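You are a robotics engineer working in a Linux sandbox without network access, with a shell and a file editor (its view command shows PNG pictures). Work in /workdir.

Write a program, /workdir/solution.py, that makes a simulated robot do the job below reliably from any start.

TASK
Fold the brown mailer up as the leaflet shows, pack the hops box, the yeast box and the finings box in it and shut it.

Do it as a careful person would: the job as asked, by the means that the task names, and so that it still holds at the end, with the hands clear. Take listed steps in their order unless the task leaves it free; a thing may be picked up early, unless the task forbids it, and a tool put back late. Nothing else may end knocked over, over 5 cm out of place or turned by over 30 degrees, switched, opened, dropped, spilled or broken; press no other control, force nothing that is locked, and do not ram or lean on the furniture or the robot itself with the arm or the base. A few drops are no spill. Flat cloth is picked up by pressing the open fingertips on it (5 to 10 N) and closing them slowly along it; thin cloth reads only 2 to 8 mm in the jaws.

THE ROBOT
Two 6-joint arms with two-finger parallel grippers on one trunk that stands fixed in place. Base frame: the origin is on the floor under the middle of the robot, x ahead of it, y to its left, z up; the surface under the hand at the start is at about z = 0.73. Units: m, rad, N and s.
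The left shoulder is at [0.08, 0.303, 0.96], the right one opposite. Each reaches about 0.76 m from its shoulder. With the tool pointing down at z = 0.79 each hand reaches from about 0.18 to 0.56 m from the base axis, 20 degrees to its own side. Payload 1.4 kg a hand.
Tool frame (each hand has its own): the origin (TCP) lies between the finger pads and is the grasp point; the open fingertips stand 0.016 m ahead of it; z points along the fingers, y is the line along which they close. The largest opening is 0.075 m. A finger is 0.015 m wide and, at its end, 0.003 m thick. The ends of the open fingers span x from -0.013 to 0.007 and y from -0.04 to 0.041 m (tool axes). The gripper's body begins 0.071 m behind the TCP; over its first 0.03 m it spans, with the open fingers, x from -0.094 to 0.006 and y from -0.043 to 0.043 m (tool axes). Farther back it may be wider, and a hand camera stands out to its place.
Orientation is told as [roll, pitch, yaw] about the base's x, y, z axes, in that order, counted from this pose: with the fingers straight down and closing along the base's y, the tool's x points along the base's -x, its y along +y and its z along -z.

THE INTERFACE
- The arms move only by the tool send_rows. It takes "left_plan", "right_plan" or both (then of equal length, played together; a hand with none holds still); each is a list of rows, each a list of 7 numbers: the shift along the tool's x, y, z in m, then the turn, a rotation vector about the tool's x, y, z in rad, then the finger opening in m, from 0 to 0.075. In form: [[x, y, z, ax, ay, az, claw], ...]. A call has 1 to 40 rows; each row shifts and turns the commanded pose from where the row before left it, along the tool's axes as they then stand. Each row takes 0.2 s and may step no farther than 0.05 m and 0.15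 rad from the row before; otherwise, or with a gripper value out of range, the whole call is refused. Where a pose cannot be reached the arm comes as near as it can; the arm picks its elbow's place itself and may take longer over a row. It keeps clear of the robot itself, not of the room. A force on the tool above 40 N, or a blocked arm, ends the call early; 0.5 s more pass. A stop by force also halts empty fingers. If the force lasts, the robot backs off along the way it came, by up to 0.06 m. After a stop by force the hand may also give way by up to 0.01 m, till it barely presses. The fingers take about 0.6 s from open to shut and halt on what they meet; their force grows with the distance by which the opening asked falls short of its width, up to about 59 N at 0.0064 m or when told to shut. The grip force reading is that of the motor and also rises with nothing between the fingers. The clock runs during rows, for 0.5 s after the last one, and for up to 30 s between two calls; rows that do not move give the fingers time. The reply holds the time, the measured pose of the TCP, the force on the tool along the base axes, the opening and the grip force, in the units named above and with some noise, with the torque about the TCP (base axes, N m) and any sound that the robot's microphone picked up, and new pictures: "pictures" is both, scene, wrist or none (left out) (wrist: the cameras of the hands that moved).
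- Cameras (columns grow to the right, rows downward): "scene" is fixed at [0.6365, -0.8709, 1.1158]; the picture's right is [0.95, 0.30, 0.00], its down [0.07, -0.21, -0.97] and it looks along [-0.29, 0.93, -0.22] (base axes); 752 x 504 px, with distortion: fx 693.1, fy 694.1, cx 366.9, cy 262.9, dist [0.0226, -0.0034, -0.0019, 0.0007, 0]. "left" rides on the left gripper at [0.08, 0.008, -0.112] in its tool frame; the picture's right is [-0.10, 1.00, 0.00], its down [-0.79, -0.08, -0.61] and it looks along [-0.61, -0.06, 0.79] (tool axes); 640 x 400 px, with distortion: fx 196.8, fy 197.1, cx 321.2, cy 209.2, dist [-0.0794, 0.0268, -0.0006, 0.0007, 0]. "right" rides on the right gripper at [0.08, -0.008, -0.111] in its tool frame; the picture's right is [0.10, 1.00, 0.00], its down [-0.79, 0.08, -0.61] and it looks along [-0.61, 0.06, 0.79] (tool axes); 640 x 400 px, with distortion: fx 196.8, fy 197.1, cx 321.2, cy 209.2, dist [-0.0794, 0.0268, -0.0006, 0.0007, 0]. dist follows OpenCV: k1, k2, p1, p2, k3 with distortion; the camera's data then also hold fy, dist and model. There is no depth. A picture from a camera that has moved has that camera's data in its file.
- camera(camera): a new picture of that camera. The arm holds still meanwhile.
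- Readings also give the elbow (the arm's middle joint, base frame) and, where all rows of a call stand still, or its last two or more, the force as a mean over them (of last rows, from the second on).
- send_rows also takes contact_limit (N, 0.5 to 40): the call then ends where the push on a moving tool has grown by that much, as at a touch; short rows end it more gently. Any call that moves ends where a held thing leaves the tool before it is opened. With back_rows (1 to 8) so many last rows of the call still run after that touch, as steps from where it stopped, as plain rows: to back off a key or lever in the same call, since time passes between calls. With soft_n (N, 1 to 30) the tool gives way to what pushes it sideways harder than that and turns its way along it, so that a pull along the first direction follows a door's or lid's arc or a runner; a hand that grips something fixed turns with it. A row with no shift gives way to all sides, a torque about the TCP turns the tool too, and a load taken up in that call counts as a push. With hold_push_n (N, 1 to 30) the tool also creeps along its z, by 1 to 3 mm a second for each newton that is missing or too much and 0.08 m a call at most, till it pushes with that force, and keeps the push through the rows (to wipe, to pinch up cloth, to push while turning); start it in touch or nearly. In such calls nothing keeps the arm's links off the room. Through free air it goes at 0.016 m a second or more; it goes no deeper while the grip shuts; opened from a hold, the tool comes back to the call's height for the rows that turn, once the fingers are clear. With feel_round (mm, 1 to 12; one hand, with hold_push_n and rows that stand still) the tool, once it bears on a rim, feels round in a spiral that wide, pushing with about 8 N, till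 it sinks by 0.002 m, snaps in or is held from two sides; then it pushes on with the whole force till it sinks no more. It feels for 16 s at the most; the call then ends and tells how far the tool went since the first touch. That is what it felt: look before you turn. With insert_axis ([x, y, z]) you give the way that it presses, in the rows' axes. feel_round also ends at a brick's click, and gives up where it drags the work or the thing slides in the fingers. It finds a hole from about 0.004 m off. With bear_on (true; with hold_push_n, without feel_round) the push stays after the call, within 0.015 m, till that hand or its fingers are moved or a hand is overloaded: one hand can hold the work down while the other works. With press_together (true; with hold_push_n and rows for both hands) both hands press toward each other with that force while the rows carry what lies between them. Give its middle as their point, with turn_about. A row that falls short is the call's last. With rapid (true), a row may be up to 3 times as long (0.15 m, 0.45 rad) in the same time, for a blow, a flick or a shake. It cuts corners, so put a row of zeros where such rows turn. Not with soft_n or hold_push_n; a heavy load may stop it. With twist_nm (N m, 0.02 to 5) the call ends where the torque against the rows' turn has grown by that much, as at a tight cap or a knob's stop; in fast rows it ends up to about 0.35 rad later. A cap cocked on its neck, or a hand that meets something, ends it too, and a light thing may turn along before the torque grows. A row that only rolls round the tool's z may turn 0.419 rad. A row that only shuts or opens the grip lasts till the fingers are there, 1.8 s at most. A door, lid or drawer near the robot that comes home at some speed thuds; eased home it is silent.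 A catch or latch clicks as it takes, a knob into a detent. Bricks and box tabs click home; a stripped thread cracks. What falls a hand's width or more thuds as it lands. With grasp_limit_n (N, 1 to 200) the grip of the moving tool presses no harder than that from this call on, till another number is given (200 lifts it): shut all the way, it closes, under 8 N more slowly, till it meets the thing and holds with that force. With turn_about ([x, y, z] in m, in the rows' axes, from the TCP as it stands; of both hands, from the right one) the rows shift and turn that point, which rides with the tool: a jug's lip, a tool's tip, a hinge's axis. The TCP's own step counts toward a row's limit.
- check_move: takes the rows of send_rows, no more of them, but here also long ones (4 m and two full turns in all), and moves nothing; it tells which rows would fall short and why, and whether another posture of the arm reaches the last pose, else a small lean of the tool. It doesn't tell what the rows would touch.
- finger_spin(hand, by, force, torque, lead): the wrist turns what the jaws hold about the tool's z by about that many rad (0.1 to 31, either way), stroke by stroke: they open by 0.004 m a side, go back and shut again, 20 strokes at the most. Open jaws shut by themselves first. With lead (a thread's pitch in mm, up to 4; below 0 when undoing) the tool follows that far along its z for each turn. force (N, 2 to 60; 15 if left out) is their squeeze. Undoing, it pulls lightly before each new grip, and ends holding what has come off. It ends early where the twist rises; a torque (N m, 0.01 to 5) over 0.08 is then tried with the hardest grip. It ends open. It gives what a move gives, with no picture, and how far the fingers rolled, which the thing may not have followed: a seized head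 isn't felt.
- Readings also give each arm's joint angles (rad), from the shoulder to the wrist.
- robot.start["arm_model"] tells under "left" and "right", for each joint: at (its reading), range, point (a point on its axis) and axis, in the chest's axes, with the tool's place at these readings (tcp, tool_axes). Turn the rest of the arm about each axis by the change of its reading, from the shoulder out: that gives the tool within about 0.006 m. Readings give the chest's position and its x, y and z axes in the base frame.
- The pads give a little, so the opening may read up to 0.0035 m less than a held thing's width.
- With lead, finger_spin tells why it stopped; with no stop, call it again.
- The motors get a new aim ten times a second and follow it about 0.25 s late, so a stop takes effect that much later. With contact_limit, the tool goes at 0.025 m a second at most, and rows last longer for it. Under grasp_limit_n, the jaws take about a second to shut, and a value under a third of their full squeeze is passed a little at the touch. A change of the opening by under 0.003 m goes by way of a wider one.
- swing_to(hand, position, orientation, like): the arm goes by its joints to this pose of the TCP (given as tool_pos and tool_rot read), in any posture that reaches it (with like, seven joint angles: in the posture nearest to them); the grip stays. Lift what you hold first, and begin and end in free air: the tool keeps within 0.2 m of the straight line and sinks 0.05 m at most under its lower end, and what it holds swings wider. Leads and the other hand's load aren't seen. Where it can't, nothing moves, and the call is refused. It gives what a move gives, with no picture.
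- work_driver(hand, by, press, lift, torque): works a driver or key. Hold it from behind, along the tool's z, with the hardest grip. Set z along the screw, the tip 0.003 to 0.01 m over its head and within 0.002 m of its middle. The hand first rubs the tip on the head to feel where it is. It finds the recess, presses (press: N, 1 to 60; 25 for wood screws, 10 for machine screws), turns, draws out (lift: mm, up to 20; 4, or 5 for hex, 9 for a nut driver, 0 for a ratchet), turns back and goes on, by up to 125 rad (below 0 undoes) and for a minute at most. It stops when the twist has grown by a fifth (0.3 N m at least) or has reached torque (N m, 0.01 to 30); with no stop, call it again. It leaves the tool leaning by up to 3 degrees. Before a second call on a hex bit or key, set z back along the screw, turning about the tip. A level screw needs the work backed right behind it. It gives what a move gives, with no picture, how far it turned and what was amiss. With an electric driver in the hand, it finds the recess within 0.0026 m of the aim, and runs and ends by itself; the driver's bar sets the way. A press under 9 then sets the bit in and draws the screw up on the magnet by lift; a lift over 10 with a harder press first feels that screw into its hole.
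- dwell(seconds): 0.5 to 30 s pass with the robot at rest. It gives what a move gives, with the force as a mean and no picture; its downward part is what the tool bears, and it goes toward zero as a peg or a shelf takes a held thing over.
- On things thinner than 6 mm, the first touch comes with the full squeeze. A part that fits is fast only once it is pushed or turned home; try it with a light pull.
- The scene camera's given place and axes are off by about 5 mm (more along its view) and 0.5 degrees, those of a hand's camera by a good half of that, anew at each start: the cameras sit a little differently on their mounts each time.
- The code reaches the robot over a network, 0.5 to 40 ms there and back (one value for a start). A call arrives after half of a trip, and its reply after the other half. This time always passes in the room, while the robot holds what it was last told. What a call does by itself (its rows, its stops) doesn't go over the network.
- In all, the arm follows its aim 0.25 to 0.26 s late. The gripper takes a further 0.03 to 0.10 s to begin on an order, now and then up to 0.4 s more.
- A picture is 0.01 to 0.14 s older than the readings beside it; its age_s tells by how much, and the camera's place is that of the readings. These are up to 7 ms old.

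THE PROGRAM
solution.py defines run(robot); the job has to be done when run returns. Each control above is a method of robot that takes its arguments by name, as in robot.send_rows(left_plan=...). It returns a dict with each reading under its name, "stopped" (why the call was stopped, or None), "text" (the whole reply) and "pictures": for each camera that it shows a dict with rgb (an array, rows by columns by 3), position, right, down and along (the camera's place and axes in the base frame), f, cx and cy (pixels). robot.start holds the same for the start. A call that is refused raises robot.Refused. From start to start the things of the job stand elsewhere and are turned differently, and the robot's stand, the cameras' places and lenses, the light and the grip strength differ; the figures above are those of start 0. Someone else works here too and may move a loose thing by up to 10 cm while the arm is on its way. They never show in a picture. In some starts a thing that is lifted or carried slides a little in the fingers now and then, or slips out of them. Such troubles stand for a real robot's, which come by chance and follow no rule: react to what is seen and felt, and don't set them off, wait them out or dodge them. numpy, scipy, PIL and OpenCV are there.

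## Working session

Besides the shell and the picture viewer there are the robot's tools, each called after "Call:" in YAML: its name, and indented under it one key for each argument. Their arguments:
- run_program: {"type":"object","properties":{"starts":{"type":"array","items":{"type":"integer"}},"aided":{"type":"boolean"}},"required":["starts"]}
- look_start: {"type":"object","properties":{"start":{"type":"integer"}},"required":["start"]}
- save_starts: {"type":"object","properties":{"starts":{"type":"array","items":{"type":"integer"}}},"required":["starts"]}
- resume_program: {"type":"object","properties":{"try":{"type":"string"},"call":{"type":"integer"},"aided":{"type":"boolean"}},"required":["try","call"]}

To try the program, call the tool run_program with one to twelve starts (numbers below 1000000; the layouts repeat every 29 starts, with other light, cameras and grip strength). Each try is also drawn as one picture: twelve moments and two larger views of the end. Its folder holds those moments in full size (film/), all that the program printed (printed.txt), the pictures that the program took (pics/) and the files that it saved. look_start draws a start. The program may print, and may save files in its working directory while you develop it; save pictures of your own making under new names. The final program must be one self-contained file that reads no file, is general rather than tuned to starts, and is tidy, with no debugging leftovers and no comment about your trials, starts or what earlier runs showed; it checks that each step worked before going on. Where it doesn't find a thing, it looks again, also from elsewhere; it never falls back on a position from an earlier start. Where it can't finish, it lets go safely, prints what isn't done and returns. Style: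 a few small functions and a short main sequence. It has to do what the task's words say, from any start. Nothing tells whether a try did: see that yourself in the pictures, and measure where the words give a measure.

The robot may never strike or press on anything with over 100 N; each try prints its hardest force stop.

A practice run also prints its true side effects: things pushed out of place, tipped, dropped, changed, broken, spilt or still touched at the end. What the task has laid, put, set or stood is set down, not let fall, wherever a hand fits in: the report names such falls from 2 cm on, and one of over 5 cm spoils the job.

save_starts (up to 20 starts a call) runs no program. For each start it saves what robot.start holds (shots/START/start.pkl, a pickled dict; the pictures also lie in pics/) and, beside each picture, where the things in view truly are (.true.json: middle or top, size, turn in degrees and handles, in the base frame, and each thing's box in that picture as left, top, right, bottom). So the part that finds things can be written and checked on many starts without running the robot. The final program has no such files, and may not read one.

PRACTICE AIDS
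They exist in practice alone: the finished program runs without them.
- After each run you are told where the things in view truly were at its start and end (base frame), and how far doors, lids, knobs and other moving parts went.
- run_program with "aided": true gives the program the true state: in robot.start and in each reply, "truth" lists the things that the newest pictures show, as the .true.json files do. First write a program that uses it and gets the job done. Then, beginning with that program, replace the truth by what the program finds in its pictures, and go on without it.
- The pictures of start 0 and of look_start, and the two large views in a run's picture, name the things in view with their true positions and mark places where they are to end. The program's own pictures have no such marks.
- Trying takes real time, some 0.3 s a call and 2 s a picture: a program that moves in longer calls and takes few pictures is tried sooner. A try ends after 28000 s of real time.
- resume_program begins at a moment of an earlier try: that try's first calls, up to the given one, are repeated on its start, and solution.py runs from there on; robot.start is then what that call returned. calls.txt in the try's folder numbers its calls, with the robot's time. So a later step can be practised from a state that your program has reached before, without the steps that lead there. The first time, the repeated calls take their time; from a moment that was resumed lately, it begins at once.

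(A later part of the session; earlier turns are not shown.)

```bash
cd /workdir && cat src/b_card.py src/c_things.py
```

```text
# ---------------------------------------------------------------- the mailer

def both_halves(half):
    return half + [(u, -v) for u, v in half[::-1]]


def cut_panels():
    """Each panel of the blank: its parent, a point of its crease, the way it extends, its outline."""
    panels = {
        "base": (None, (0, 0), (1, 0), both_halves([(61.4, 98.3), (-61.4, 98.3)])),
        "front": ("base", (-61.4, 0), (-1, 0), both_halves([(-61.4, 95), (-130.3, 95)])),
        "back": ("base", (61.4, 0), (1, 0), both_halves([(61.4, 95), (130.4, 95)])),
        "lid": ("back", (130.4, 0), (1, 0), both_halves([(130.4, 87), (250.1, 87)])),
        "tuck": ("lid", (250.1, 0), (1, 0), both_halves([(250.1, 83), (292, 82), (302, 79), (309, 72), (312, 62)]))}
    ear = [(64.5, 95), (64.5, 150), (68, 153.5), (113, 153.5), (126.5, 131), (129.5, 95)]
    inner = [(58, 174.3), (55.5, 242), (44, 242), (43, 245.5), (22, 245.5), (21, 242)]
    wing = [(134, 87), (137, 106), (146, 120), (162, 135), (182, 148), (222, 148), (243, 87)]
    for side in SIDES:
        for name, parent, crease, outline in (
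                ("front ear", "front", 95, [(-u, v) for u, v in ear]),
                ("back ear", "back", 95, ear),
                ("outer", "base", 98.3, [(62, 98.3), (62, 167.3), (-62, 167.3), (-62, 98.3)]),
                ("top", ("outer", side), 167.3, [(58, 167.3), (58, 174.3), (-58, 174.3), (-58, 167.3)]),
                ("inner", ("top", side), 174.3, inner + [(-u, v) for u, v in inner[::-1]]),
                ("wing", "lid", 87, wing)):
            panels[name, side] = parent, (0, crease * side), (0, side), [(u, v * side) for u, v in outline]
    return panels


def rim_of(outline, spacing=5):
    """Points along an outline and the outward direction at each."""
    corners = np.array(outline, float)
    sense = np.sign(cv2.contourArea(corners.astype(np.float32), oriented=True))
    points, normals = [], []
    for a, b in zip(corners, np.roll(corners, -1, 0)):
        length = np.linalg.norm(b - a)
        count = int(length / spacing) if length > 7.5 else 0
        for k in range(count):
            points.append((*(a + (b - a) * (k + 0.5) / count), 1.5))
            normals.append(np.array([b[1] - a[1], a[0] - b[0], 0]) * sense / length)
    return np.array(points), np.array(normals)


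PANELS = cut_panels()
RIMS = {name: rim_of(panel[3]) for name, panel in PANELS.items()}
HULLS = {name: rim_of(cv2.convexHull(np.float32(panel[3]))[:, 0], 7.5) for name, panel in PANELS.items()}
HULLS = {name: np.unique(np.c_[n, (p * n).sum(1)].round(4), axis=0) for name, (p, n) in HULLS.items()}


class Mailer:
    """Where the mailer lies (x, y, yaw) and how far each crease is folded."""

    def __init__(self, place, folds=None):
        self.place = np.array(place, float)
        self.folds = dict(folds or dict.fromkeys(PANELS, 0.0))

    def frames(self):
        """For each panel, the frame that takes it from the flat blank to where it is."""
        frames = {None: on_table(*self.place)}
        for name, (parent, crease, way, _) in PANELS.items():
            axes = turned(np.radians(self.folds[name]) * np.array([way[1], -way[0], 0]))
            pivot = np.array([*crease, 1.5])
            frames[name] = frames[parent] @ frame(pivot - axes @ pivot, axes)
        del frames[None]
        return frames

    def rims(self):
        """Points on the panels' rims, with the outward direction and the face's normal at each."""
        parts = [(carry(matrix, RIMS[name][0]), RIMS[name][1] @ matrix[:3, :3].T,
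                  np.tile(matrix[:3, 2], (len(RIMS[name][0]), 1))) for name, matrix in self.frames().items()]
        return [np.concatenate(column) for column in zip(*parts)]

    def hit(self, eye, points):
        """How far beyond each point the ray from the eye first meets card."""
        nearest = np.full(len(points), np.inf)
        for name, matrix in self.frames().items():
            start, rays = carry(np.linalg.inv(matrix), eye), (points - eye) @ matrix[:3, :3]
            reach = (1.5 - start[2]) / (rays[:, 2] + 1e-9)
            spots = start + rays * reach[:, None]
            met = (reach > 0) & (spots @ HULLS[name][:, :3].T < HULLS[name][:, 3] + 0.5).all(1)
            nearest[met] = np.minimum(nearest, reach)[met]
        return (nearest - 1) * np.linalg.norm(points - eye, axis=1)

    def stop(self, side, u, v, z, yaw=0, lean=0, pitch=0, opening=0, finger=0, push=(0, 0, 0)):
        """A stop for a hand, given for the left side in the mailer's axes and mirrored for the right.

        With finger +1 or -1 the place is that of the pad on the hand's +y or -y side."""
        middle = np.array([u, v, z]) - hand_axes(yaw, lean, pitch)[:, 1] * finger * opening / 2
        place = carry(on_table(*self.place), middle * (1, side, 1))
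        force = on_table(*self.place)[:3, :3] @ np.multiply(push, (1, side, 1))
        return np.r_[place, self.place[2] + yaw * side, lean * side, pitch, opening, force]

    def stop_on(self, side, folds, point, angles, opening=0, finger=0, push=(0, 0, 0)):
        """A stop that is given on the flat blank and goes along with the last of these folded panels."""
        folds = {name if name in PANELS else (name, LEFT): angle for name, angle in folds.items()}
        panel = Mailer((0, 0, 0), dict.fromkeys(PANELS, 0) | folds).frames()[list(folds)[-1]]
        axes = panel[:3, :3] @ hand_axes(*angles) @ FINGERS_DOWN
        return self.stop(side, *carry(panel, point), *Rotation.from_matrix(axes).as_euler("ZXY", degrees=True),
                         opening, finger, push)


# ---------------------------------------------------------------- seeing the card

class Edges:
    """The edges in a picture that may have card behind them, sorted by the way they face."""

    def __init__(self, picture):
        shade = picture.logs[..., 1:].mean(2)
        slope = np.stack([cv2.Sobel(shade, -1, 1, 0), cv2.Sobel(shade, -1, 0, 1)]) / 8
        size = np.hypot(*slope)
        least = 1000 * max(0.016, 2.2 * np.percentile(size, 35))
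        y, x = np.nonzero(cv2.Canny(*np.int16(slope * 1000), least, 1.8 * least, L2gradient=True))
        pixels, facing = np.c_[x, y], (slope[:, y, x] / size[y, x]).T
        before, after = sample(size, pixels - facing), sample(size, pixels + facing)
        spots = pixels + facing * np.clip((after - before) / (4 * size[y, x] - 2 * (before + after) + 1e-9), -0.7, 0.7)[:, None]
        dark, light = (sample(picture.logs, spots + step * facing) @ [[1, 1], [0, -1], [-1, 0]] for step in (-2.5, 2.5))
        warm = dark[:, 0] > 0.22
        likely = np.r_[warm, warm & (light[:, 0] > 0.22) & (np.abs(dark[:, 1] - light[:, 1] - 0.08) > 0.045)]
        pixels, self.spots, facing = np.r_[pixels, pixels][likely], np.r_[spots, spots][likely], np.r_[facing, -facing][likely]
        self.nearest = np.zeros((16, *size.shape), np.min_scalar_type(len(pixels)))
        for k, nearest in enumerate(self.nearest):
            members = np.flatnonzero(facing @ (cos(22.5 * k), sin(22.5 * k)) > cos(24))
            index = np.full(size.shape, -1)
            index[0, 0], index[pixels[members, 1], pixels[members, 0]] = 0, members
            labels = cv2.distanceTransformWithLabels(np.uint8(index < 0), cv2.DIST_L2, 5, labelType=cv2.DIST_LABEL_PIXEL)[1]
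            nearest[:] = index[index >= 0][labels - 1]

    def near(self, pixels, facing):
        """For each pixel, the nearest edge that faces the same way."""
        way = np.round(np.arctan2(facing[..., 1], facing[..., 0]) * 8 / np.pi).astype(int)
        x, y = np.moveaxis(np.clip(pixels + 0.5, 0, np.array(self.nearest.shape[:0:-1]) - 1).astype(int), -1, 0)
        return self.spots[self.nearest[way, y, x]]


class Outline:
    """The rims of the card that should show in a picture, each paired with the nearest edge in it."""

    def __init__(self, picture, camera, mailer):
        points, outward, faces = mailer.rims()
        eye = camera[:3, 3]
        along = np.cross(outward, faces)
        beyond = np.cross(along, points - eye)
        beyond *= (np.sign((beyond * outward).sum(1)) / np.linalg.norm(beyond, axis=1))[:, None]
        along *= np.sign((np.cross(beyond, along) * (points - eye)).sum(1))[:, None]
        offsets = faces * 1.5 * np.sign((faces * beyond).sum(1))[:, None]
        points = points + offsets
        pixels = picture.project(camera, points)
        index = np.flatnonzero(picture.shows(pixels) > sample(picture.hand_mask, pixels))
        for margin in (1.5, 5):
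            index = index[mailer.hit(eye, (points + beyond * margin)[index]) > 12]
        self.picture, self.index, self.offsets = picture, index, offsets[index]
        self.ends = np.array([points[index], (points + along)[index]])
        self.facing, self.found, self.gaps = self.pair(camera, self.ends)
        rays = points[index] - eye
        face_on = np.abs((faces[index] * rays).sum(1)) / np.linalg.norm(rays, axis=1)
        length = np.linalg.norm(np.subtract(*picture.project(camera, self.ends)), axis=1)
        self.weights = np.minimum(2 * length, 1) * np.minimum(5 * face_on, 1)

    def pair(self, camera, ends):
        """For short pieces of rim: the way they face in the picture, the nearest edges and how far off those are."""
        pixels, onward = self.picture.project(camera, ends)
        facing = (onward - pixels)[..., ::-1] * (1, -1)
        facing /= np.linalg.norm(facing, axis=-1, keepdims=True) + 1e-9
        found = self.picture.edges.near(pixels, facing)
        return facing, found, np.linalg.norm(found - pixels, axis=-1)

    def misses(self, camera, points, within):
        """How far (pixels) the rim points are from their edges, leaving out those that found none near by."""
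        pixels = self.picture.project(camera, points[self.index] + self.offsets)
        return ((pixels - self.found) * self.facing).sum(1)[self.gaps < within]


def robust_fit(misses, values, usual, spread, noise, outlier=1, rounds=4):
    """Values that make the misses small, heeding outliers little, and their covariance."""
    for _ in range(rounds):
        now = misses(values)
        slopes = np.array([(misses(values + step) - now) / step.sum() for step in np.diag(spread * 1e-3)]).T
        weights = 1 / (noise ** 2 + (now / outlier) ** 2)
        covariance = np.linalg.inv(slopes.T @ (slopes * weights[:, None]) + np.diag(spread ** -2.0))
        values = values - covariance @ (slopes.T @ (weights * now) + (values - usual) / spread ** 2)
    return values, covariance


def search(pictures, mailer, reach, swing, step=10):
    """Move the mailer to the place, within so many mm and degrees, where its outline best fits the pictures."""
    outlines = [Outline(picture, picture.camera(), mailer) for picture in pictures]
    steps = np.arange(-reach, reach + 1, step)
    shifts = np.stack(np.meshgrid(steps, steps, 0), -1).reshape(-1, 3)
    places, scores = [], []
    for turn in np.arange(-swing, swing + 0.1, step * 0.4):
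        motion = on_table(*(mailer.place + (0, 0, turn))) @ np.linalg.inv(on_table(*mailer.place))
        gaps = [outline.pair(outline.picture.camera(), carry(motion, outline.ends[:, None, ::2]) + shifts[:, None])[2]
                for outline in outlines]
        places.extend(mailer.place + shifts + (0, 0, turn))
        scores.extend((1 / (1 + (np.hstack(gaps) / (0.45 * step)) ** 2)).sum(1))
    mailer.place = places[np.argmax(scores)]


def support(pictures, mailer, blur=1.5):
    """How much of the outline finds an edge in the pictures, and how much of it should show."""
    outlines = [Outline(picture, picture.camera(), mailer) for picture in pictures]
    return np.sum([(outline.weights @ np.exp(-(outline.gaps / blur) ** 2 / 2), outline.weights.sum()) for outline in outlines], 0)


def merit(pictures, mailer, blur=1.5):
    return support(pictures, mailer, blur) @ (1, -0.35)


def refine(pictures, mailer, names):
    """Adjust the mailer's place and these folds till its outline lies on the edges near by."""
    def posed(values):
        return Mailer(values[:3], mailer.folds | dict(zip(names, values[3:])))

    def misses(values):
        points = posed(values).rims()[0]
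        return np.concatenate([outline.misses(camera, points, within) for outline, camera in zip(outlines, cameras)])

    values = usual = np.r_[mailer.place, [mailer.folds[name] for name in names]]
    cameras = [picture.camera() for picture in pictures]
    for within in (6, 4, 2.5):
        outlines = [Outline(picture, camera, posed(values)) for picture, camera in zip(pictures, cameras)]
        values, _ = robust_fit(misses, values, usual, np.full(len(values), 5.0), within / 3, rounds=2)
    return posed(values)


def track(pictures, mailer, ranges, reach=40):
    """The mailer as the pictures show it, within reach of where it was and with folds within these ranges."""
    mailer = Mailer(mailer.place, mailer.folds)
    search(pictures, mailer, reach, 0.4 * min(reach, 100), 8)
    for blur in (2.5, 1.5):
        mailer = refine(pictures, mailer, ranges)
        for name, (low, high) in ranges.items():
            options = [Mailer(mailer.place, mailer.folds | {name: angle}) for angle in np.arange(low, high, 4)]
            mailer = max(options + [mailer], key=lambda option: merit(pictures, option, blur))
    return refine(pictures, mailer, ranges)


def place_camera(picture, mailer):
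    """Where the camera truly is, going by the flat blank: its frame, the covariance, the edges that agree."""
    camera, points, error = picture.camera(), mailer.rims()[0], np.zeros(6)
    for within in (24, 20, 16, 12, 8, 5, 3, 2):
        outline = Outline(picture, camera @ nudge(error), mailer)
        spread = np.r_[[12] * 3, [0.05] * 3] * (0.45 if within > 6 else 1)
        error, covariance = robust_fit(lambda x: outline.misses(camera @ nudge(x), points, within), error, 0, spread,
                                       max(0.5, within / 6))
    return camera @ nudge(error), covariance, int((outline.gaps < 1.2).sum())


def finger_marks(picture):
    """Points on the fingertips, in the hand's frame, with the pixels at which they show."""
    for finger in (1, -1):
        mark = np.array([7.2, finger * (picture.opening / 2 + 1.1), -3])
        x, y = np.round(picture.project(picture.mount, mark)).astype(int) - 14
        crop = cv2.resize(picture.rgb[y:y + 28, x:x + 28].max(2).astype(np.float32), None, fx=5, fy=5,
                          interpolation=cv2.INTER_CUBIC)
        dark, light = np.percentile(crop[-20:], 8), np.median(crop[:50])
        mask = crop < (dark + light) / 2
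        top = np.argmax(mask.sum(1) >= 6)
        if light > 2 * dark and 5 < top < 120 and 6 <= mask[top + 6].sum() < 40:
            yield mark, np.array([x, y]) + (np.array([np.flatnonzero(mask[top + 6]).mean(), top]) - 2) / 5


def calibrate(rig, mailer, sightings):
    """Fit both arms' errors and the blank's place to pictures of the flat blank.

    A sighting is a picture, the camera's frame in the mailer's axes and that frame's covariance."""
    arms, size = list(rig.arms.values()), len(TRIM_USUAL)
    slack = np.diag(np.r_[[0.4] * 3, [0.0015] * 3] ** 2)
    weights = [np.linalg.cholesky(np.linalg.inv(4 * covariance + slack)).T for _, _, covariance in sightings]
    marks = [(picture, *mark) for picture, _, _ in sightings if picture.opening > 70 for mark in finger_marks(picture)]

    def misses(values):
        trims = {arm: TRIM_USUAL + TRIM_SPREAD * values[k * size:(k + 1) * size] for k, arm in enumerate(arms)}
        blank = on_table(*(mailer.place + values[-3:]))
        views = [weight @ difference(blank @ camera, picture.camera(trims[picture.arm]))
                 for (picture, camera, _), weight in zip(sightings, weights)]
        tips = [(picture.project(picture.mount @ nudge(trims[picture.arm][12:18]), mark) - pixel) / 0.5
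                for picture, mark, pixel in marks]
        return np.concatenate(views + tips)

    values = np.concatenate([(arm.trim - TRIM_USUAL) / TRIM_SPREAD for arm in arms] + [np.zeros(3)])
    for outlier in (30, 6, 3, 2.5):
        values, _ = robust_fit(misses, values, 0, np.r_[np.ones(2 * size), 50, 50, 10], 1, outlier, rounds=1)
    for k, arm in enumerate(arms):
        arm.trim = TRIM_USUAL + TRIM_SPREAD * values[k * size:(k + 1) * size]
    quality = np.median(np.abs(misses(values)))
    mailer.place += values[-3:]
    note('calibrated', len(sightings), round(quality, 2), round(np.percentile(np.abs(misses(np.r_[values[:-3], 0, 0, 0])), 90), 2)) if len(sightings) > 6 else 0  #D
    return quality


# ---------------------------------------------------------------- seeing the table and the boxes

GRID = np.stack(np.meshgrid(np.arange(0, 900, 5.0), np.arange(-600, 650, 5.0), 0, indexing="ij"), -1)[:, :, 0]
CORNERS = np.array([(x, y, z) for z in (0, 1) for x, y in ((-0.5, -0.5), (0.5, -0.5), (0.5, 0.5), (-0.5, 0.5))])
BOX_SIZE = {"hops": (74, 48, 17), "finings": (56, 38, 16), "yeast": (64, 44, 16)}


def grown(cells, mm):
    return cv2.distanceTransform(np.uint8(~cells), cv2.DIST_L2, 5) * 5 <= mm


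def cells_under(points):
    """The cells of the grid within the hull of some points."""
    hull = cv2.convexHull(np.int32(np.round((np.asarray(points)[:, 1::-1] - GRID[0, 0, 1::-1]) / 5)))
    return cv2.fillConvexPoly(np.zeros(GRID.shape[:2], np.uint8), hull, 1) > 0


def cells_under_blank(place):
    return np.any([cells_under(carry(on_table(*place), points)) for points, _ in RIMS.values()], axis=0)


def tints(picture):
    """How much redder than green, and how much greener than blue, each pixel is."""
    return picture.logs[..., :2] - picture.logs[..., 1:]


def map_table(rig, mailer, pictures):
    """The cells where bare table shows. Each arm learns the table's tint in its camera."""
    blank = cells_under_blank(mailer.place)
    around = grown(blank, 35) & ~grown(blank, 10)
    bare, seen, table_tints = 0.0, 0.5, {arm: [] for arm in rig.arms.values()}
    for picture in pictures:
        camera = picture.camera()
        pixels = picture.project(camera, GRID)
        tint, shade = sample(cv2.blur(tints(picture), (3, 3)), pixels), sample(picture.logs[..., 1], pixels)
        shown = picture.shows(pixels) & (np.linalg.norm(GRID - camera[:3, 3], axis=2) < 3 * camera[2, 3])
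        warm = tint.sum(2) > 0.18
        table = around & shown & warm
        if table.sum() > 100:
            table_tints[picture.arm].append(np.median(tint[table], axis=0))
            light = shade > np.median(shade[table]) - 0.65
            bare += shown & light & (np.abs(tint - table_tints[picture.arm][-1]) < (0.045, 0.09)).all(2)
            seen += shown & (light | warm)
    for arm, found in table_tints.items():
        arm.table_tint = np.median(found, axis=0)
    return cv2.medianBlur(np.uint8(bare / seen > 0.45), 5) > 0


def fit_box(picture, name, patch, floor):
    """The place at which a box covers a patch of pixels best, and by about how many mm that is in doubt."""
    camera = picture.camera()
    ways = np.array([cos(np.arange(0, 360, 15)), sin(np.arange(0, 360, 15))])

    def misses(values):
        corners = carry(on_table(*values[:3]), CORNERS * BOX_SIZE[name]) + (0, 0, floor)
        return (picture.project(camera, corners) @ ways).max(0) + values[3] - (patch @ ways).max(0)

    ray = camera[:3, :3] @ np.r_[cv2.undistortPoints(patch.mean(0), picture.lens, picture.distortion).ravel(), 1]
    distance = (camera[2, 3] - floor - 10) / max(-ray[2], 1e-3)
    scale = distance * np.linalg.norm(ray) / picture.lens[0, 0]
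    guesses = [np.r_[(camera[:3, 3] + ray * distance)[:2], yaw, 0] for yaw in (0, 45, 90, 135)]
    fits = [robust_fit(misses, guess, guess, np.array([30, 30, 30, 0.15]), 0.5, 4, rounds=5)[0] for guess in guesses]
    best = min(fits, key=lambda values: np.linalg.norm(misses(values)))
    return best[:3], scale * np.hypot(np.sqrt(np.mean(misses(best) ** 2)), 0.5)


def spot_box(pictures, name, floor=0):
    """The place (x, y, yaw) of a box, from the picture that shows it best; None if none shows it whole."""
    fits = [(None, 2.8)]
    for picture in pictures:
        red, yellow = np.moveaxis(tints(picture) - picture.arm.table_tint, 2, 0)
        green = (red < -0.2) & (yellow > -0.12)
        colours = {"hops": green, "finings": red - np.maximum(yellow, 0) > 0.24, "yeast": yellow - 1.2 * np.abs(red) > 0.14}
        count, labels, stats, _ = cv2.connectedComponentsWithStats(cv2.morphologyEx(np.uint8(colours[name]), cv2.MORPH_CLOSE, np.ones((3, 3))))
        for label in np.flatnonzero((stats[:, 4] > 90) & (stats[:, 4] < 20000)):
            patch = np.argwhere(labels == label)[:, ::-1]
            beside = cv2.dilate(np.uint8(labels == label), np.ones((13, 13))) > (labels == label)
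            if picture.shows(patch, 1).all() and green[beside].mean() < 0.3:
                fits.append(fit_box(picture, name, patch, floor))
    D.fits = fits  #D
    return min(fits, key=lambda fit: fit[1])[0]
```

```bash
cd /workdir && cat src/d_moves.py src/d_survey.py src/f_pack.py
```

```text
# ---------------------------------------------------------------- basic moves

TRAVEL_HEIGHT = 130
# Places from which the hands look at the mailer: u, v, z, yaw, lean and pitch of the left one.
VIEWS = ((-70, 200, 190, -50, 0, -35), (-30, 190, 230, -80, 0, -15), (-40, 230, 230, -25, -15, -15))


def way_to(rig, side, stop, height=TRAVEL_HEIGHT):
    """Stops that lead up, across and down to a stop."""
    now = rig.arms[side].stop
    return [at_height(now, max(now[2], height)), at_height(stop, max(stop[2], height)), stop]


def travel(rig, stops, height=TRAVEL_HEIGHT, **options):
    rig.move({side: way_to(rig, side, stop, height) for side, stop in stops.items()}, **options)


def rest_stop(rig, side):
    return Mailer((0, rig.lane, 0)).stop(side, 330, 290, 170, -35, 0, -10, 75)


def check_grip(rig, side, least=0.8, most=7):
    if not least < rig.arms[side].opening < most:
        raise Interrupted("the jaws do not hold what they should")


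def let_go(rig):
    """Put back a box that is being carried, open the jaws and draw each hand back along its fingers."""
    for side, arm in rig.arms.items():
        with suppress(Interrupted):
            if arm.way_back and arm.opening > 25:
                rig.move({side: [at_height(arm.stop, max(arm.stop[2], 100)), *arm.way_back]}, speed=80)
        here, arm.way_back = arm.standing(min(arm.opening + 30, 75)), []
        back = np.r_[carry(hand_frame(here), (0, 0, -110 * (here[2] < 185))), here[3:]]
        with suppress(Interrupted):
            rig.move({side: [here] * 3 + [back]}, speed=100, grasp_limit_n=200)


def across(mailer, side, u, v, yaw=0, finger=1, pitch=-15):
    """Stops for a finger that works across the crease at (u, v): so far out from it, so high, leaning so."""
    out = hand_axes(yaw, 0, 0)[:2, 1] * finger

    def stop(distance, z, lean, opening=0, inward=0, down=0):
        return mailer.stop(side, *((u, v) + out * distance), z, yaw, lean * finger, pitch, opening, finger,
                           (*(-out * inward), -down))
    return stop


def land(rig, stops, height=TRAVEL_HEIGHT):
    """Set the fingertips down at these stops; how much higher than expected each hand finds its ground."""
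    travel(rig, {side: at_height(stop, stop[2] + 10) for side, stop in stops.items()}, height)
    rig.move({side: [np.r_[at_height(stop, stop[2] - 0.5)[:7], 0, 0, -4]] for side, stop in stops.items()}, speed=20)
    return {side: np.eye(10)[2] * (rig.arms[side].tip[2, 3] - stop[2]) for side, stop in stops.items()}


def lift_edge(rig, side, flap, length, hold, angle=44, force=10):
    """Bend a flap up off the table by friction on its edge, while the other hand holds the card down."""
    def stop(turn, down):
        return flap(length * cos(turn), length * sin(turn) + 1, 0.6 * turn - 11, 60, force * cos(turn),
                    force * sin(turn) + down) + ground[side]

    ground = land(rig, {side: flap(length + 3, 1, -11, 70), -side: hold})
    rig.move({side: [flap(length - 3, 1, -11, 60, 3, 6) + ground[side], stop(0, 7)], -side: [hold + ground[-side]] * 2})
    rig.move({side: [stop(0, down) for down in (5, 3, 1, -1)]
              + [stop(turn, -1) for turn in (2, 5, *np.linspace(9, angle, 7))]}, speed=30)  #D lifted
    rig.move({side: [flap(length, length * sin(angle), -11, 70), flap(length + 15, length * sin(angle), -11, 70)]})


def hold_down(rig, side, hold, height=TRAVEL_HEIGHT):
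    rig.move({side: [hold + land(rig, {side: hold}, height)[side]]})


def bear_on(rig, side, push):
    """Push with this force from where the fingertips have got to."""
    arm = rig.arms[side]
    rig.move({side: [np.r_[arm.tip[:3, 3], arm.stop[3:7], push]]}, speed=30)  #D bear


def look(rig, mailer, goal=None, sides=SIDES):
    """Find the mailer anew. The goal holds the folds that were worked on, with the angles they should be within."""
    goal = goal or {}
    springy = [name for name in ("back", "lid", "front") if mailer.folds["back"] > 10 and mailer.folds[name]]
    ranges = {name: (mailer.folds[name] - 20, mailer.folds[name] + 20) for name in springy}
    ranges |= {name: (min(low, -4), high + 26) for name, (low, high) in goal.items()}
    hoped = Mailer(mailer.place, mailer.folds | {name: np.mean(limits) for name, limits in goal.items()})
    anchor = Mailer((np.clip(mailer.place[0], 340, 420), np.clip(mailer.place[1], -80, 80), 0))
    pictures = []
    for view in VIEWS:
        rig.move({side: way_to(rig, side, anchor.stop(side, *view, 75), 100) for side in sides}, pictures="wrist")
        pictures += rig.pictures()
        for side in sides:
            if rig.arms[side].adrift:
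                rig.swing(side, anchor.stop(side, *view))
        for reach in (40, 144):
            found = max((track(pictures, guess, ranges, reach) for guess in (hoped, mailer)[:1 + bool(goal)]),
                        key=lambda option: merit(pictures, option))
            met, expected = support(pictures, found)
            if met > 0.55 * expected:
                mailer.place, mailer.folds = found.place, found.folds
                report(mailer, met / expected, ranges)  #D
                return
    raise Trouble("the mailer is not to be seen")


def attempt(rig, mailer, goal, step, *arguments):
    """Try a step and look at the outcome; whether the folds are then within their goal."""
    try:
        step(rig, mailer, *arguments)
    except Interrupted:
        note("interrupted", step.__name__)  #D
        let_go(rig)
    look(rig, mailer, goal)
    return all(low <= mailer.folds[name] <= high for name, (low, high) in goal.items())


def achieve(rig, mailer, complaint, goal, step, *arguments, tries=3):
    if not any(attempt(rig, mailer, goal, step, *arguments) for _ in range(tries)):
        raise Trouble(complaint)


# Views of the flat blank: a sideways shift of both hands, then x, y, z, yaw, lean and pitch of the left one.
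SURVEY = ((0, -10, 190, 220, -35, 0, -15), (0, -30, 170, 170, 0, -10, 0), (-80, 20, 140, 90, -80, 0, -25),
          (-90, 60, 140, 130, -40, -20, -20), (-70, -30, 140, 80, 20, -30, 0), (0, 30, 150, 70, -90, 10, 0),
          (80, 80, 150, 90, 0, -25, -15), (90, -20, 140, 130, -70, -15, -10), (70, 40, 140, 80, -20, 0, 8),
          (0, -20, 150, 70, 10, -5, -25), (0, 50, 170, 150, -60, 15, 5), (0, 160, 170, 180, -70, 0, -20),
          (0, 150, 270, 190, 0, 0, -25), (0, 0, 330, 190, 0, 0, -5))


def sight_blank(picture, mailer):
    """The sighting of the flat blank in a picture; it is sought all over the table if it is not where expected."""
    guess = Mailer(mailer.place)
    for _ in range(2):
        camera, covariance, agreeing = place_camera(picture, guess)
        if agreeing > 110:
            mailer.place = guess.place
            return picture, np.linalg.inv(on_table(*guess.place)) @ camera, covariance
        search([picture], guess, 210, 54, 15)
    return None


def survey(rig):
    """Look at the flat blank from many postures, to learn where it lies and where the hands truly are."""
    mailer, pictures, sightings = Mailer((340, 0, 0)), [], []
    for _ in range(3):
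        for shift, u, v, z, *angles in SURVEY:
            anchor = Mailer((np.clip(mailer.place[0], 330, 360), np.clip(mailer.place[1], -50, 50), 0))
            stops = {side: anchor.stop(side, u, v + shift * side, z, *angles, opening=75) for side in SIDES}
            rig.move({side: [stop] * 2 for side, stop in stops.items()}, pictures="wrist")
            pictures += rig.pictures()
            sightings += filter(None, (sight_blank(picture, mailer) for picture in pictures[-2:]))
            if 0 < len(sightings) < 6:
                calibrate(rig, mailer, sightings)
        if len(sightings) > 12 and calibrate(rig, mailer, sightings) < 1:
            return mailer, pictures
        pictures, sightings = [], []
    raise Trouble("the flat mailer is not to be seen")


# ---------------------------------------------------------------- the boxes

# Where along v each box goes in the mailer, in the order of packing.
BOX_SLOT = {"hops": 51, "finings": -56, "yeast": -5}
# Places from which the hands look for a box: x, y, z, yaw, lean and pitch of the left one.
LOOKOUTS = ((480, 260, 190, 0, 0, -25), (350, 330, 200, 0, 0, -5), (260, 330, 190, 0, 0, 15),
            (190, 450, 190, 40, 0, 12), (420, 340, 200, 40, 0, -15), (520, 240, 200, -45, 0, -25))
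CARRY_HEIGHT = 50
BESIDE_LID = 215


def side_for(rig, place):
    return LEFT if place[1] > rig.lane else RIGHT


def heading(arm, place):
    return np.degrees(np.arctan2(place[1] - arm.foot[1, 3], place[0] - arm.foot[0, 3]))


def grasp_for(arm, name, place, goal=None):
    """The easiest stop at which a hand can take a box across its width, and then set it down at a goal."""
    def room(stop):
        ends = [stop] if goal is None else [stop, np.r_[goal[:2], 0, goal[2], 0, stop[5:]]]
        return min(0.12, *(arm.room(at_height(end, z)) for end in ends for z in (5, CARRY_HEIGHT)))

    ahead = heading(arm, place)
    yaw = ahead + (place[2] - ahead + 90) % 180 - 90
    options = sorted(product(range(-24, 25, 8), (0, 5, -5, 9, -9), range(10, -51, -5)),
                     key=lambda option: abs(option[0]) + 3 * abs(option[1]) + abs(option[2] + 25))
    return max((np.r_[place[:2], 5 + abs(lean) / 3, yaw + skew, lean, pitch, min(BOX_SIZE[name][1] + 24 + abs(skew), 75), 0, 0, 0]
                for skew, lean, pitch in options), key=room)


def beside(rig, side, x, y, pitch=-25, opening=0):
    """A stop at carrying height near a place, with the hand turned straight ahead and clear of the standing lid."""
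    y = rig.lane + side * max(side * (y - rig.lane), BESIDE_LID)
    return np.array([np.clip(x, 380, 540), y, CARRY_HEIGHT, 0, 0, pitch, opening, 0, 0, 0], float)


def find_box(rig, name):
    """Look for a box on the table, from one place after another."""
    for lookout in LOOKOUTS:
        stops = {side: Mailer((0, rig.lane, 0)).stop(side, *lookout, 75) for side in SIDES}
        travel(rig, stops, pictures="wrist")
        place = spot_box(rig.pictures(), name)
        if place is not None:
            travel(rig, {side: rest_stop(rig, side) for side in SIDES})
            return place
    raise Trouble(f"the {name} box is not to be seen")


def pick(rig, name, place, goal=None):
    """Take a box that was last seen at a place, after a close look at it; the side of the hand that holds it."""
    for _ in range(6):
        side = side_for(rig, place)
        arm, width = rig.arms[side], BOX_SIZE[name][1]
        grasp = grasp_for(arm, name, place, goal)
        near = beside(rig, side, *grasp[[0, 1, 5, 6]])
        rig.move({side: [rest_stop(rig, side), at_height(near, 70)] + [at_height(grasp, CARRY_HEIGHT)] * 5}, pictures="wrist")
        seen = spot_box(rig.pictures(), name)
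        report_box(name, seen, grasp)  #D
        if seen is not None and np.linalg.norm(seen[:2] - place[:2]) < 20 and abs(sin(seen[2] - place[2])) < 0.3:
            grasp[[0, 1, 3]] += *(seen - place)[:2], (seen[2] - place[2] + 90) % 180 - 90
            with suppress(Interrupted):
                rig.move({side: [at_height(grasp, 45)]})
                rig.move({side: [grasp] + [opened(grasp, 0)] * 7}, speed=40, grasp_limit_n=25)
                rig.move({side: [opened(at_height(grasp, 40), 0), opened(near, 0)]}, speed=120)
                check_grip(rig, side, width - 6, width + 4)
                arm.way_back = [opened(stop, 0) for stop in (at_height(near, 100), at_height(grasp, 40), grasp)]
                return side
        rig.move({side: [arm.standing(75)] * 3 + [at_height(arm.standing(75), CARRY_HEIGHT), near, rest_stop(rig, side)]},
                 grasp_limit_n=200)
        place = find_box(rig, name) if seen is None else seen
    raise Trouble(f"the {name} box cannot be picked up")


def set_down(rig, side, name, stop, up):
    """Lower the box in a hand to a stop, let it go and rise to another stop."""
    width = BOX_SIZE[name][1]
    rig.arms[side].way_back = []
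    check_grip(rig, side, width - 6, width + 4)
    rig.move({side: [stop]}, speed=30)  #D set
    rig.move({side: [opened(stop, width + 5)] * 3 + [opened(up, width + 5)]}, speed=80, grasp_limit_n=200)


def choose_lane(rig, mailer, free):
    """Choose the lane so that the blank has room on the table; how far ahead it is to lie while it is flat."""
    def cost(place):
        x, y = place
        flat = cells_under_blank((x + 12, y, 0)) & (GRID[..., 0] > x - 30)
        return np.sum((flat | cells_in(WORK_X - 60, WORK_X + 70, y - 275, y + 275)) & ~free) + abs(y) - x / 2

    x, rig.lane = min(product(range(265, 326, 10), range(-80, 81, 10)), key=cost)
    return x


def cells_in(near, far, right, left):
    return cells_under(list(product((near, far), (right, left))))


def cells_under_box(name, place):
    return cells_under(carry(on_table(*place), CORNERS * BOX_SIZE[name]))


def clear_the_way(rig, mailer, boxes, free, x):
    """Set aside each box that the card or the hands would sweep, or that the standing lid would bar the way to."""
    y = rig.lane
    busy = np.any([cells_under_blank(place) for place in np.linspace(mailer.place, (x, y, 0), 9)]
                  + [cells_in(x - 135, TIPPING_X + 75, y - 255, y + 255), cells_in(x + 165, x + 285, y, y + 245),
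                     cells_in(WORK_X - 35, WORK_X + 55, y - 300, y + 300)], axis=0)
    for name in sorted(boxes, key=lambda name: -abs(boxes[name][1] - y)):
        for _ in range(3):
            arm = rig.arms[side_for(rig, boxes[name])]
            grasp = grasp_for(arm, name, boxes[name])
            camera = carry(hand_frame(grasp), CAMERA_END)
            barred = abs(grasp[1] - y) < 175 or abs(grasp[5] + 30) > 10 or camera[0] < WORK_X + 150 and abs(camera[1] - y) < 190
            if not barred and not (cells_under_box(name, boxes[name]) & busy).any():
                break
            others = np.any([cells_under_box(other, place) for other, place in boxes.items() if other != name], axis=0)
            try:
                boxes[name] = park(rig, name, boxes[name], free & ~busy & ~grown(others, 25))
                break
            except Interrupted:
                let_go(rig)
                boxes[name] = find_box(rig, name)


def park(rig, name, place, free):
    """Move a box to the nearest free spot within easy reach; its place there."""
    arm = rig.arms[side_for(rig, place)]
    room = cv2.distanceTransform(np.uint8(free), cv2.DIST_L2, 5) * 5
    reach = np.linalg.norm((GRID - arm.foot[:3, 3])[..., :2], axis=2)
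    lack = (np.maximum(50 - room, 0) + np.maximum(BESIDE_LID - arm.side * (GRID[..., 1] - rig.lane), 0)
            + np.maximum(np.abs(reach - 470) - 130, 0) + np.maximum(330 - GRID[..., 0], 0))
    cost = lack ** 2 + np.linalg.norm(GRID[..., :2] - place[:2], axis=2)
    spot = GRID[np.unravel_index(cost.argmin(), cost.shape)]
    goal = np.r_[spot[:2], heading(arm, spot)]
    note("park", name, place, goal, lack.ravel()[cost.argmin()])  #D
    side = pick(rig, name, place, goal)
    stop = np.r_[goal[:2], 5, goal[2], 0, rig.arms[side].stop[5:]]
    rig.move({side: [at_height(stop, CARRY_HEIGHT), at_height(stop, 20)]}, speed=120)
    set_down(rig, side, name, stop, at_height(stop, CARRY_HEIGHT))
    rig.move({side: [rest_stop(rig, side)]})
    return goal


def put_in(rig, mailer, side, name):
    """Set the box that a hand holds down in the mailer."""
    def inside(z, opening=0):
        rise = max(z - 20, 0)
        return mailer.stop(side, -6 - 0.6 * (pitch + 25) - 0.1 * rise, (v - sin(lean) * rise) * side, z, 0, lean * side, pitch, opening)

    width, v, pitch = BOX_SIZE[name][1], BOX_SLOT[name], rig.arms[side].stop[5]
    lean = v / 5
    rig.move({side: [mailer.stop(side, -10, BESIDE_LID, CARRY_HEIGHT, 0, 0, pitch), mailer.stop(side, -35, 190, 100, 0, 0, pitch),
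                     mailer.stop(side, -35, v * side * 0.7, 100, 0, lean * side, pitch), inside(90), inside(30)]}, speed=150)
    set_down(rig, side, name, inside(8 + abs(sin(lean)) * width / 2), inside(30))
    rig.move({side: [inside(95, width)]})


def pack(rig, mailer, name, place):
    """Put a box in the mailer and see from above that it lies there."""
    for _ in range(3):
        side = pick(rig, name, place)
        attempt(rig, mailer, {}, put_in, side, name)
        above = mailer.stop(side, -12, -15, 140, -90, 0, 0, 75)
        rig.move({side: [at_height(above, 170), above], -side: [rest_stop(rig, -side)] * 2}, pictures="wrist")
        seen = spot_box(rig.pictures(), name, 3)
        report_box(name, seen, mailer.place)  #D
        if seen is not None and np.linalg.norm(seen[:2] - mailer.place[:2]) < 80:
            return
        rig.move({side: [rest_stop(rig, side)]})
        place = find_box(rig, name)
    raise Trouble(f"the {name} box does not stay in the hand")
```

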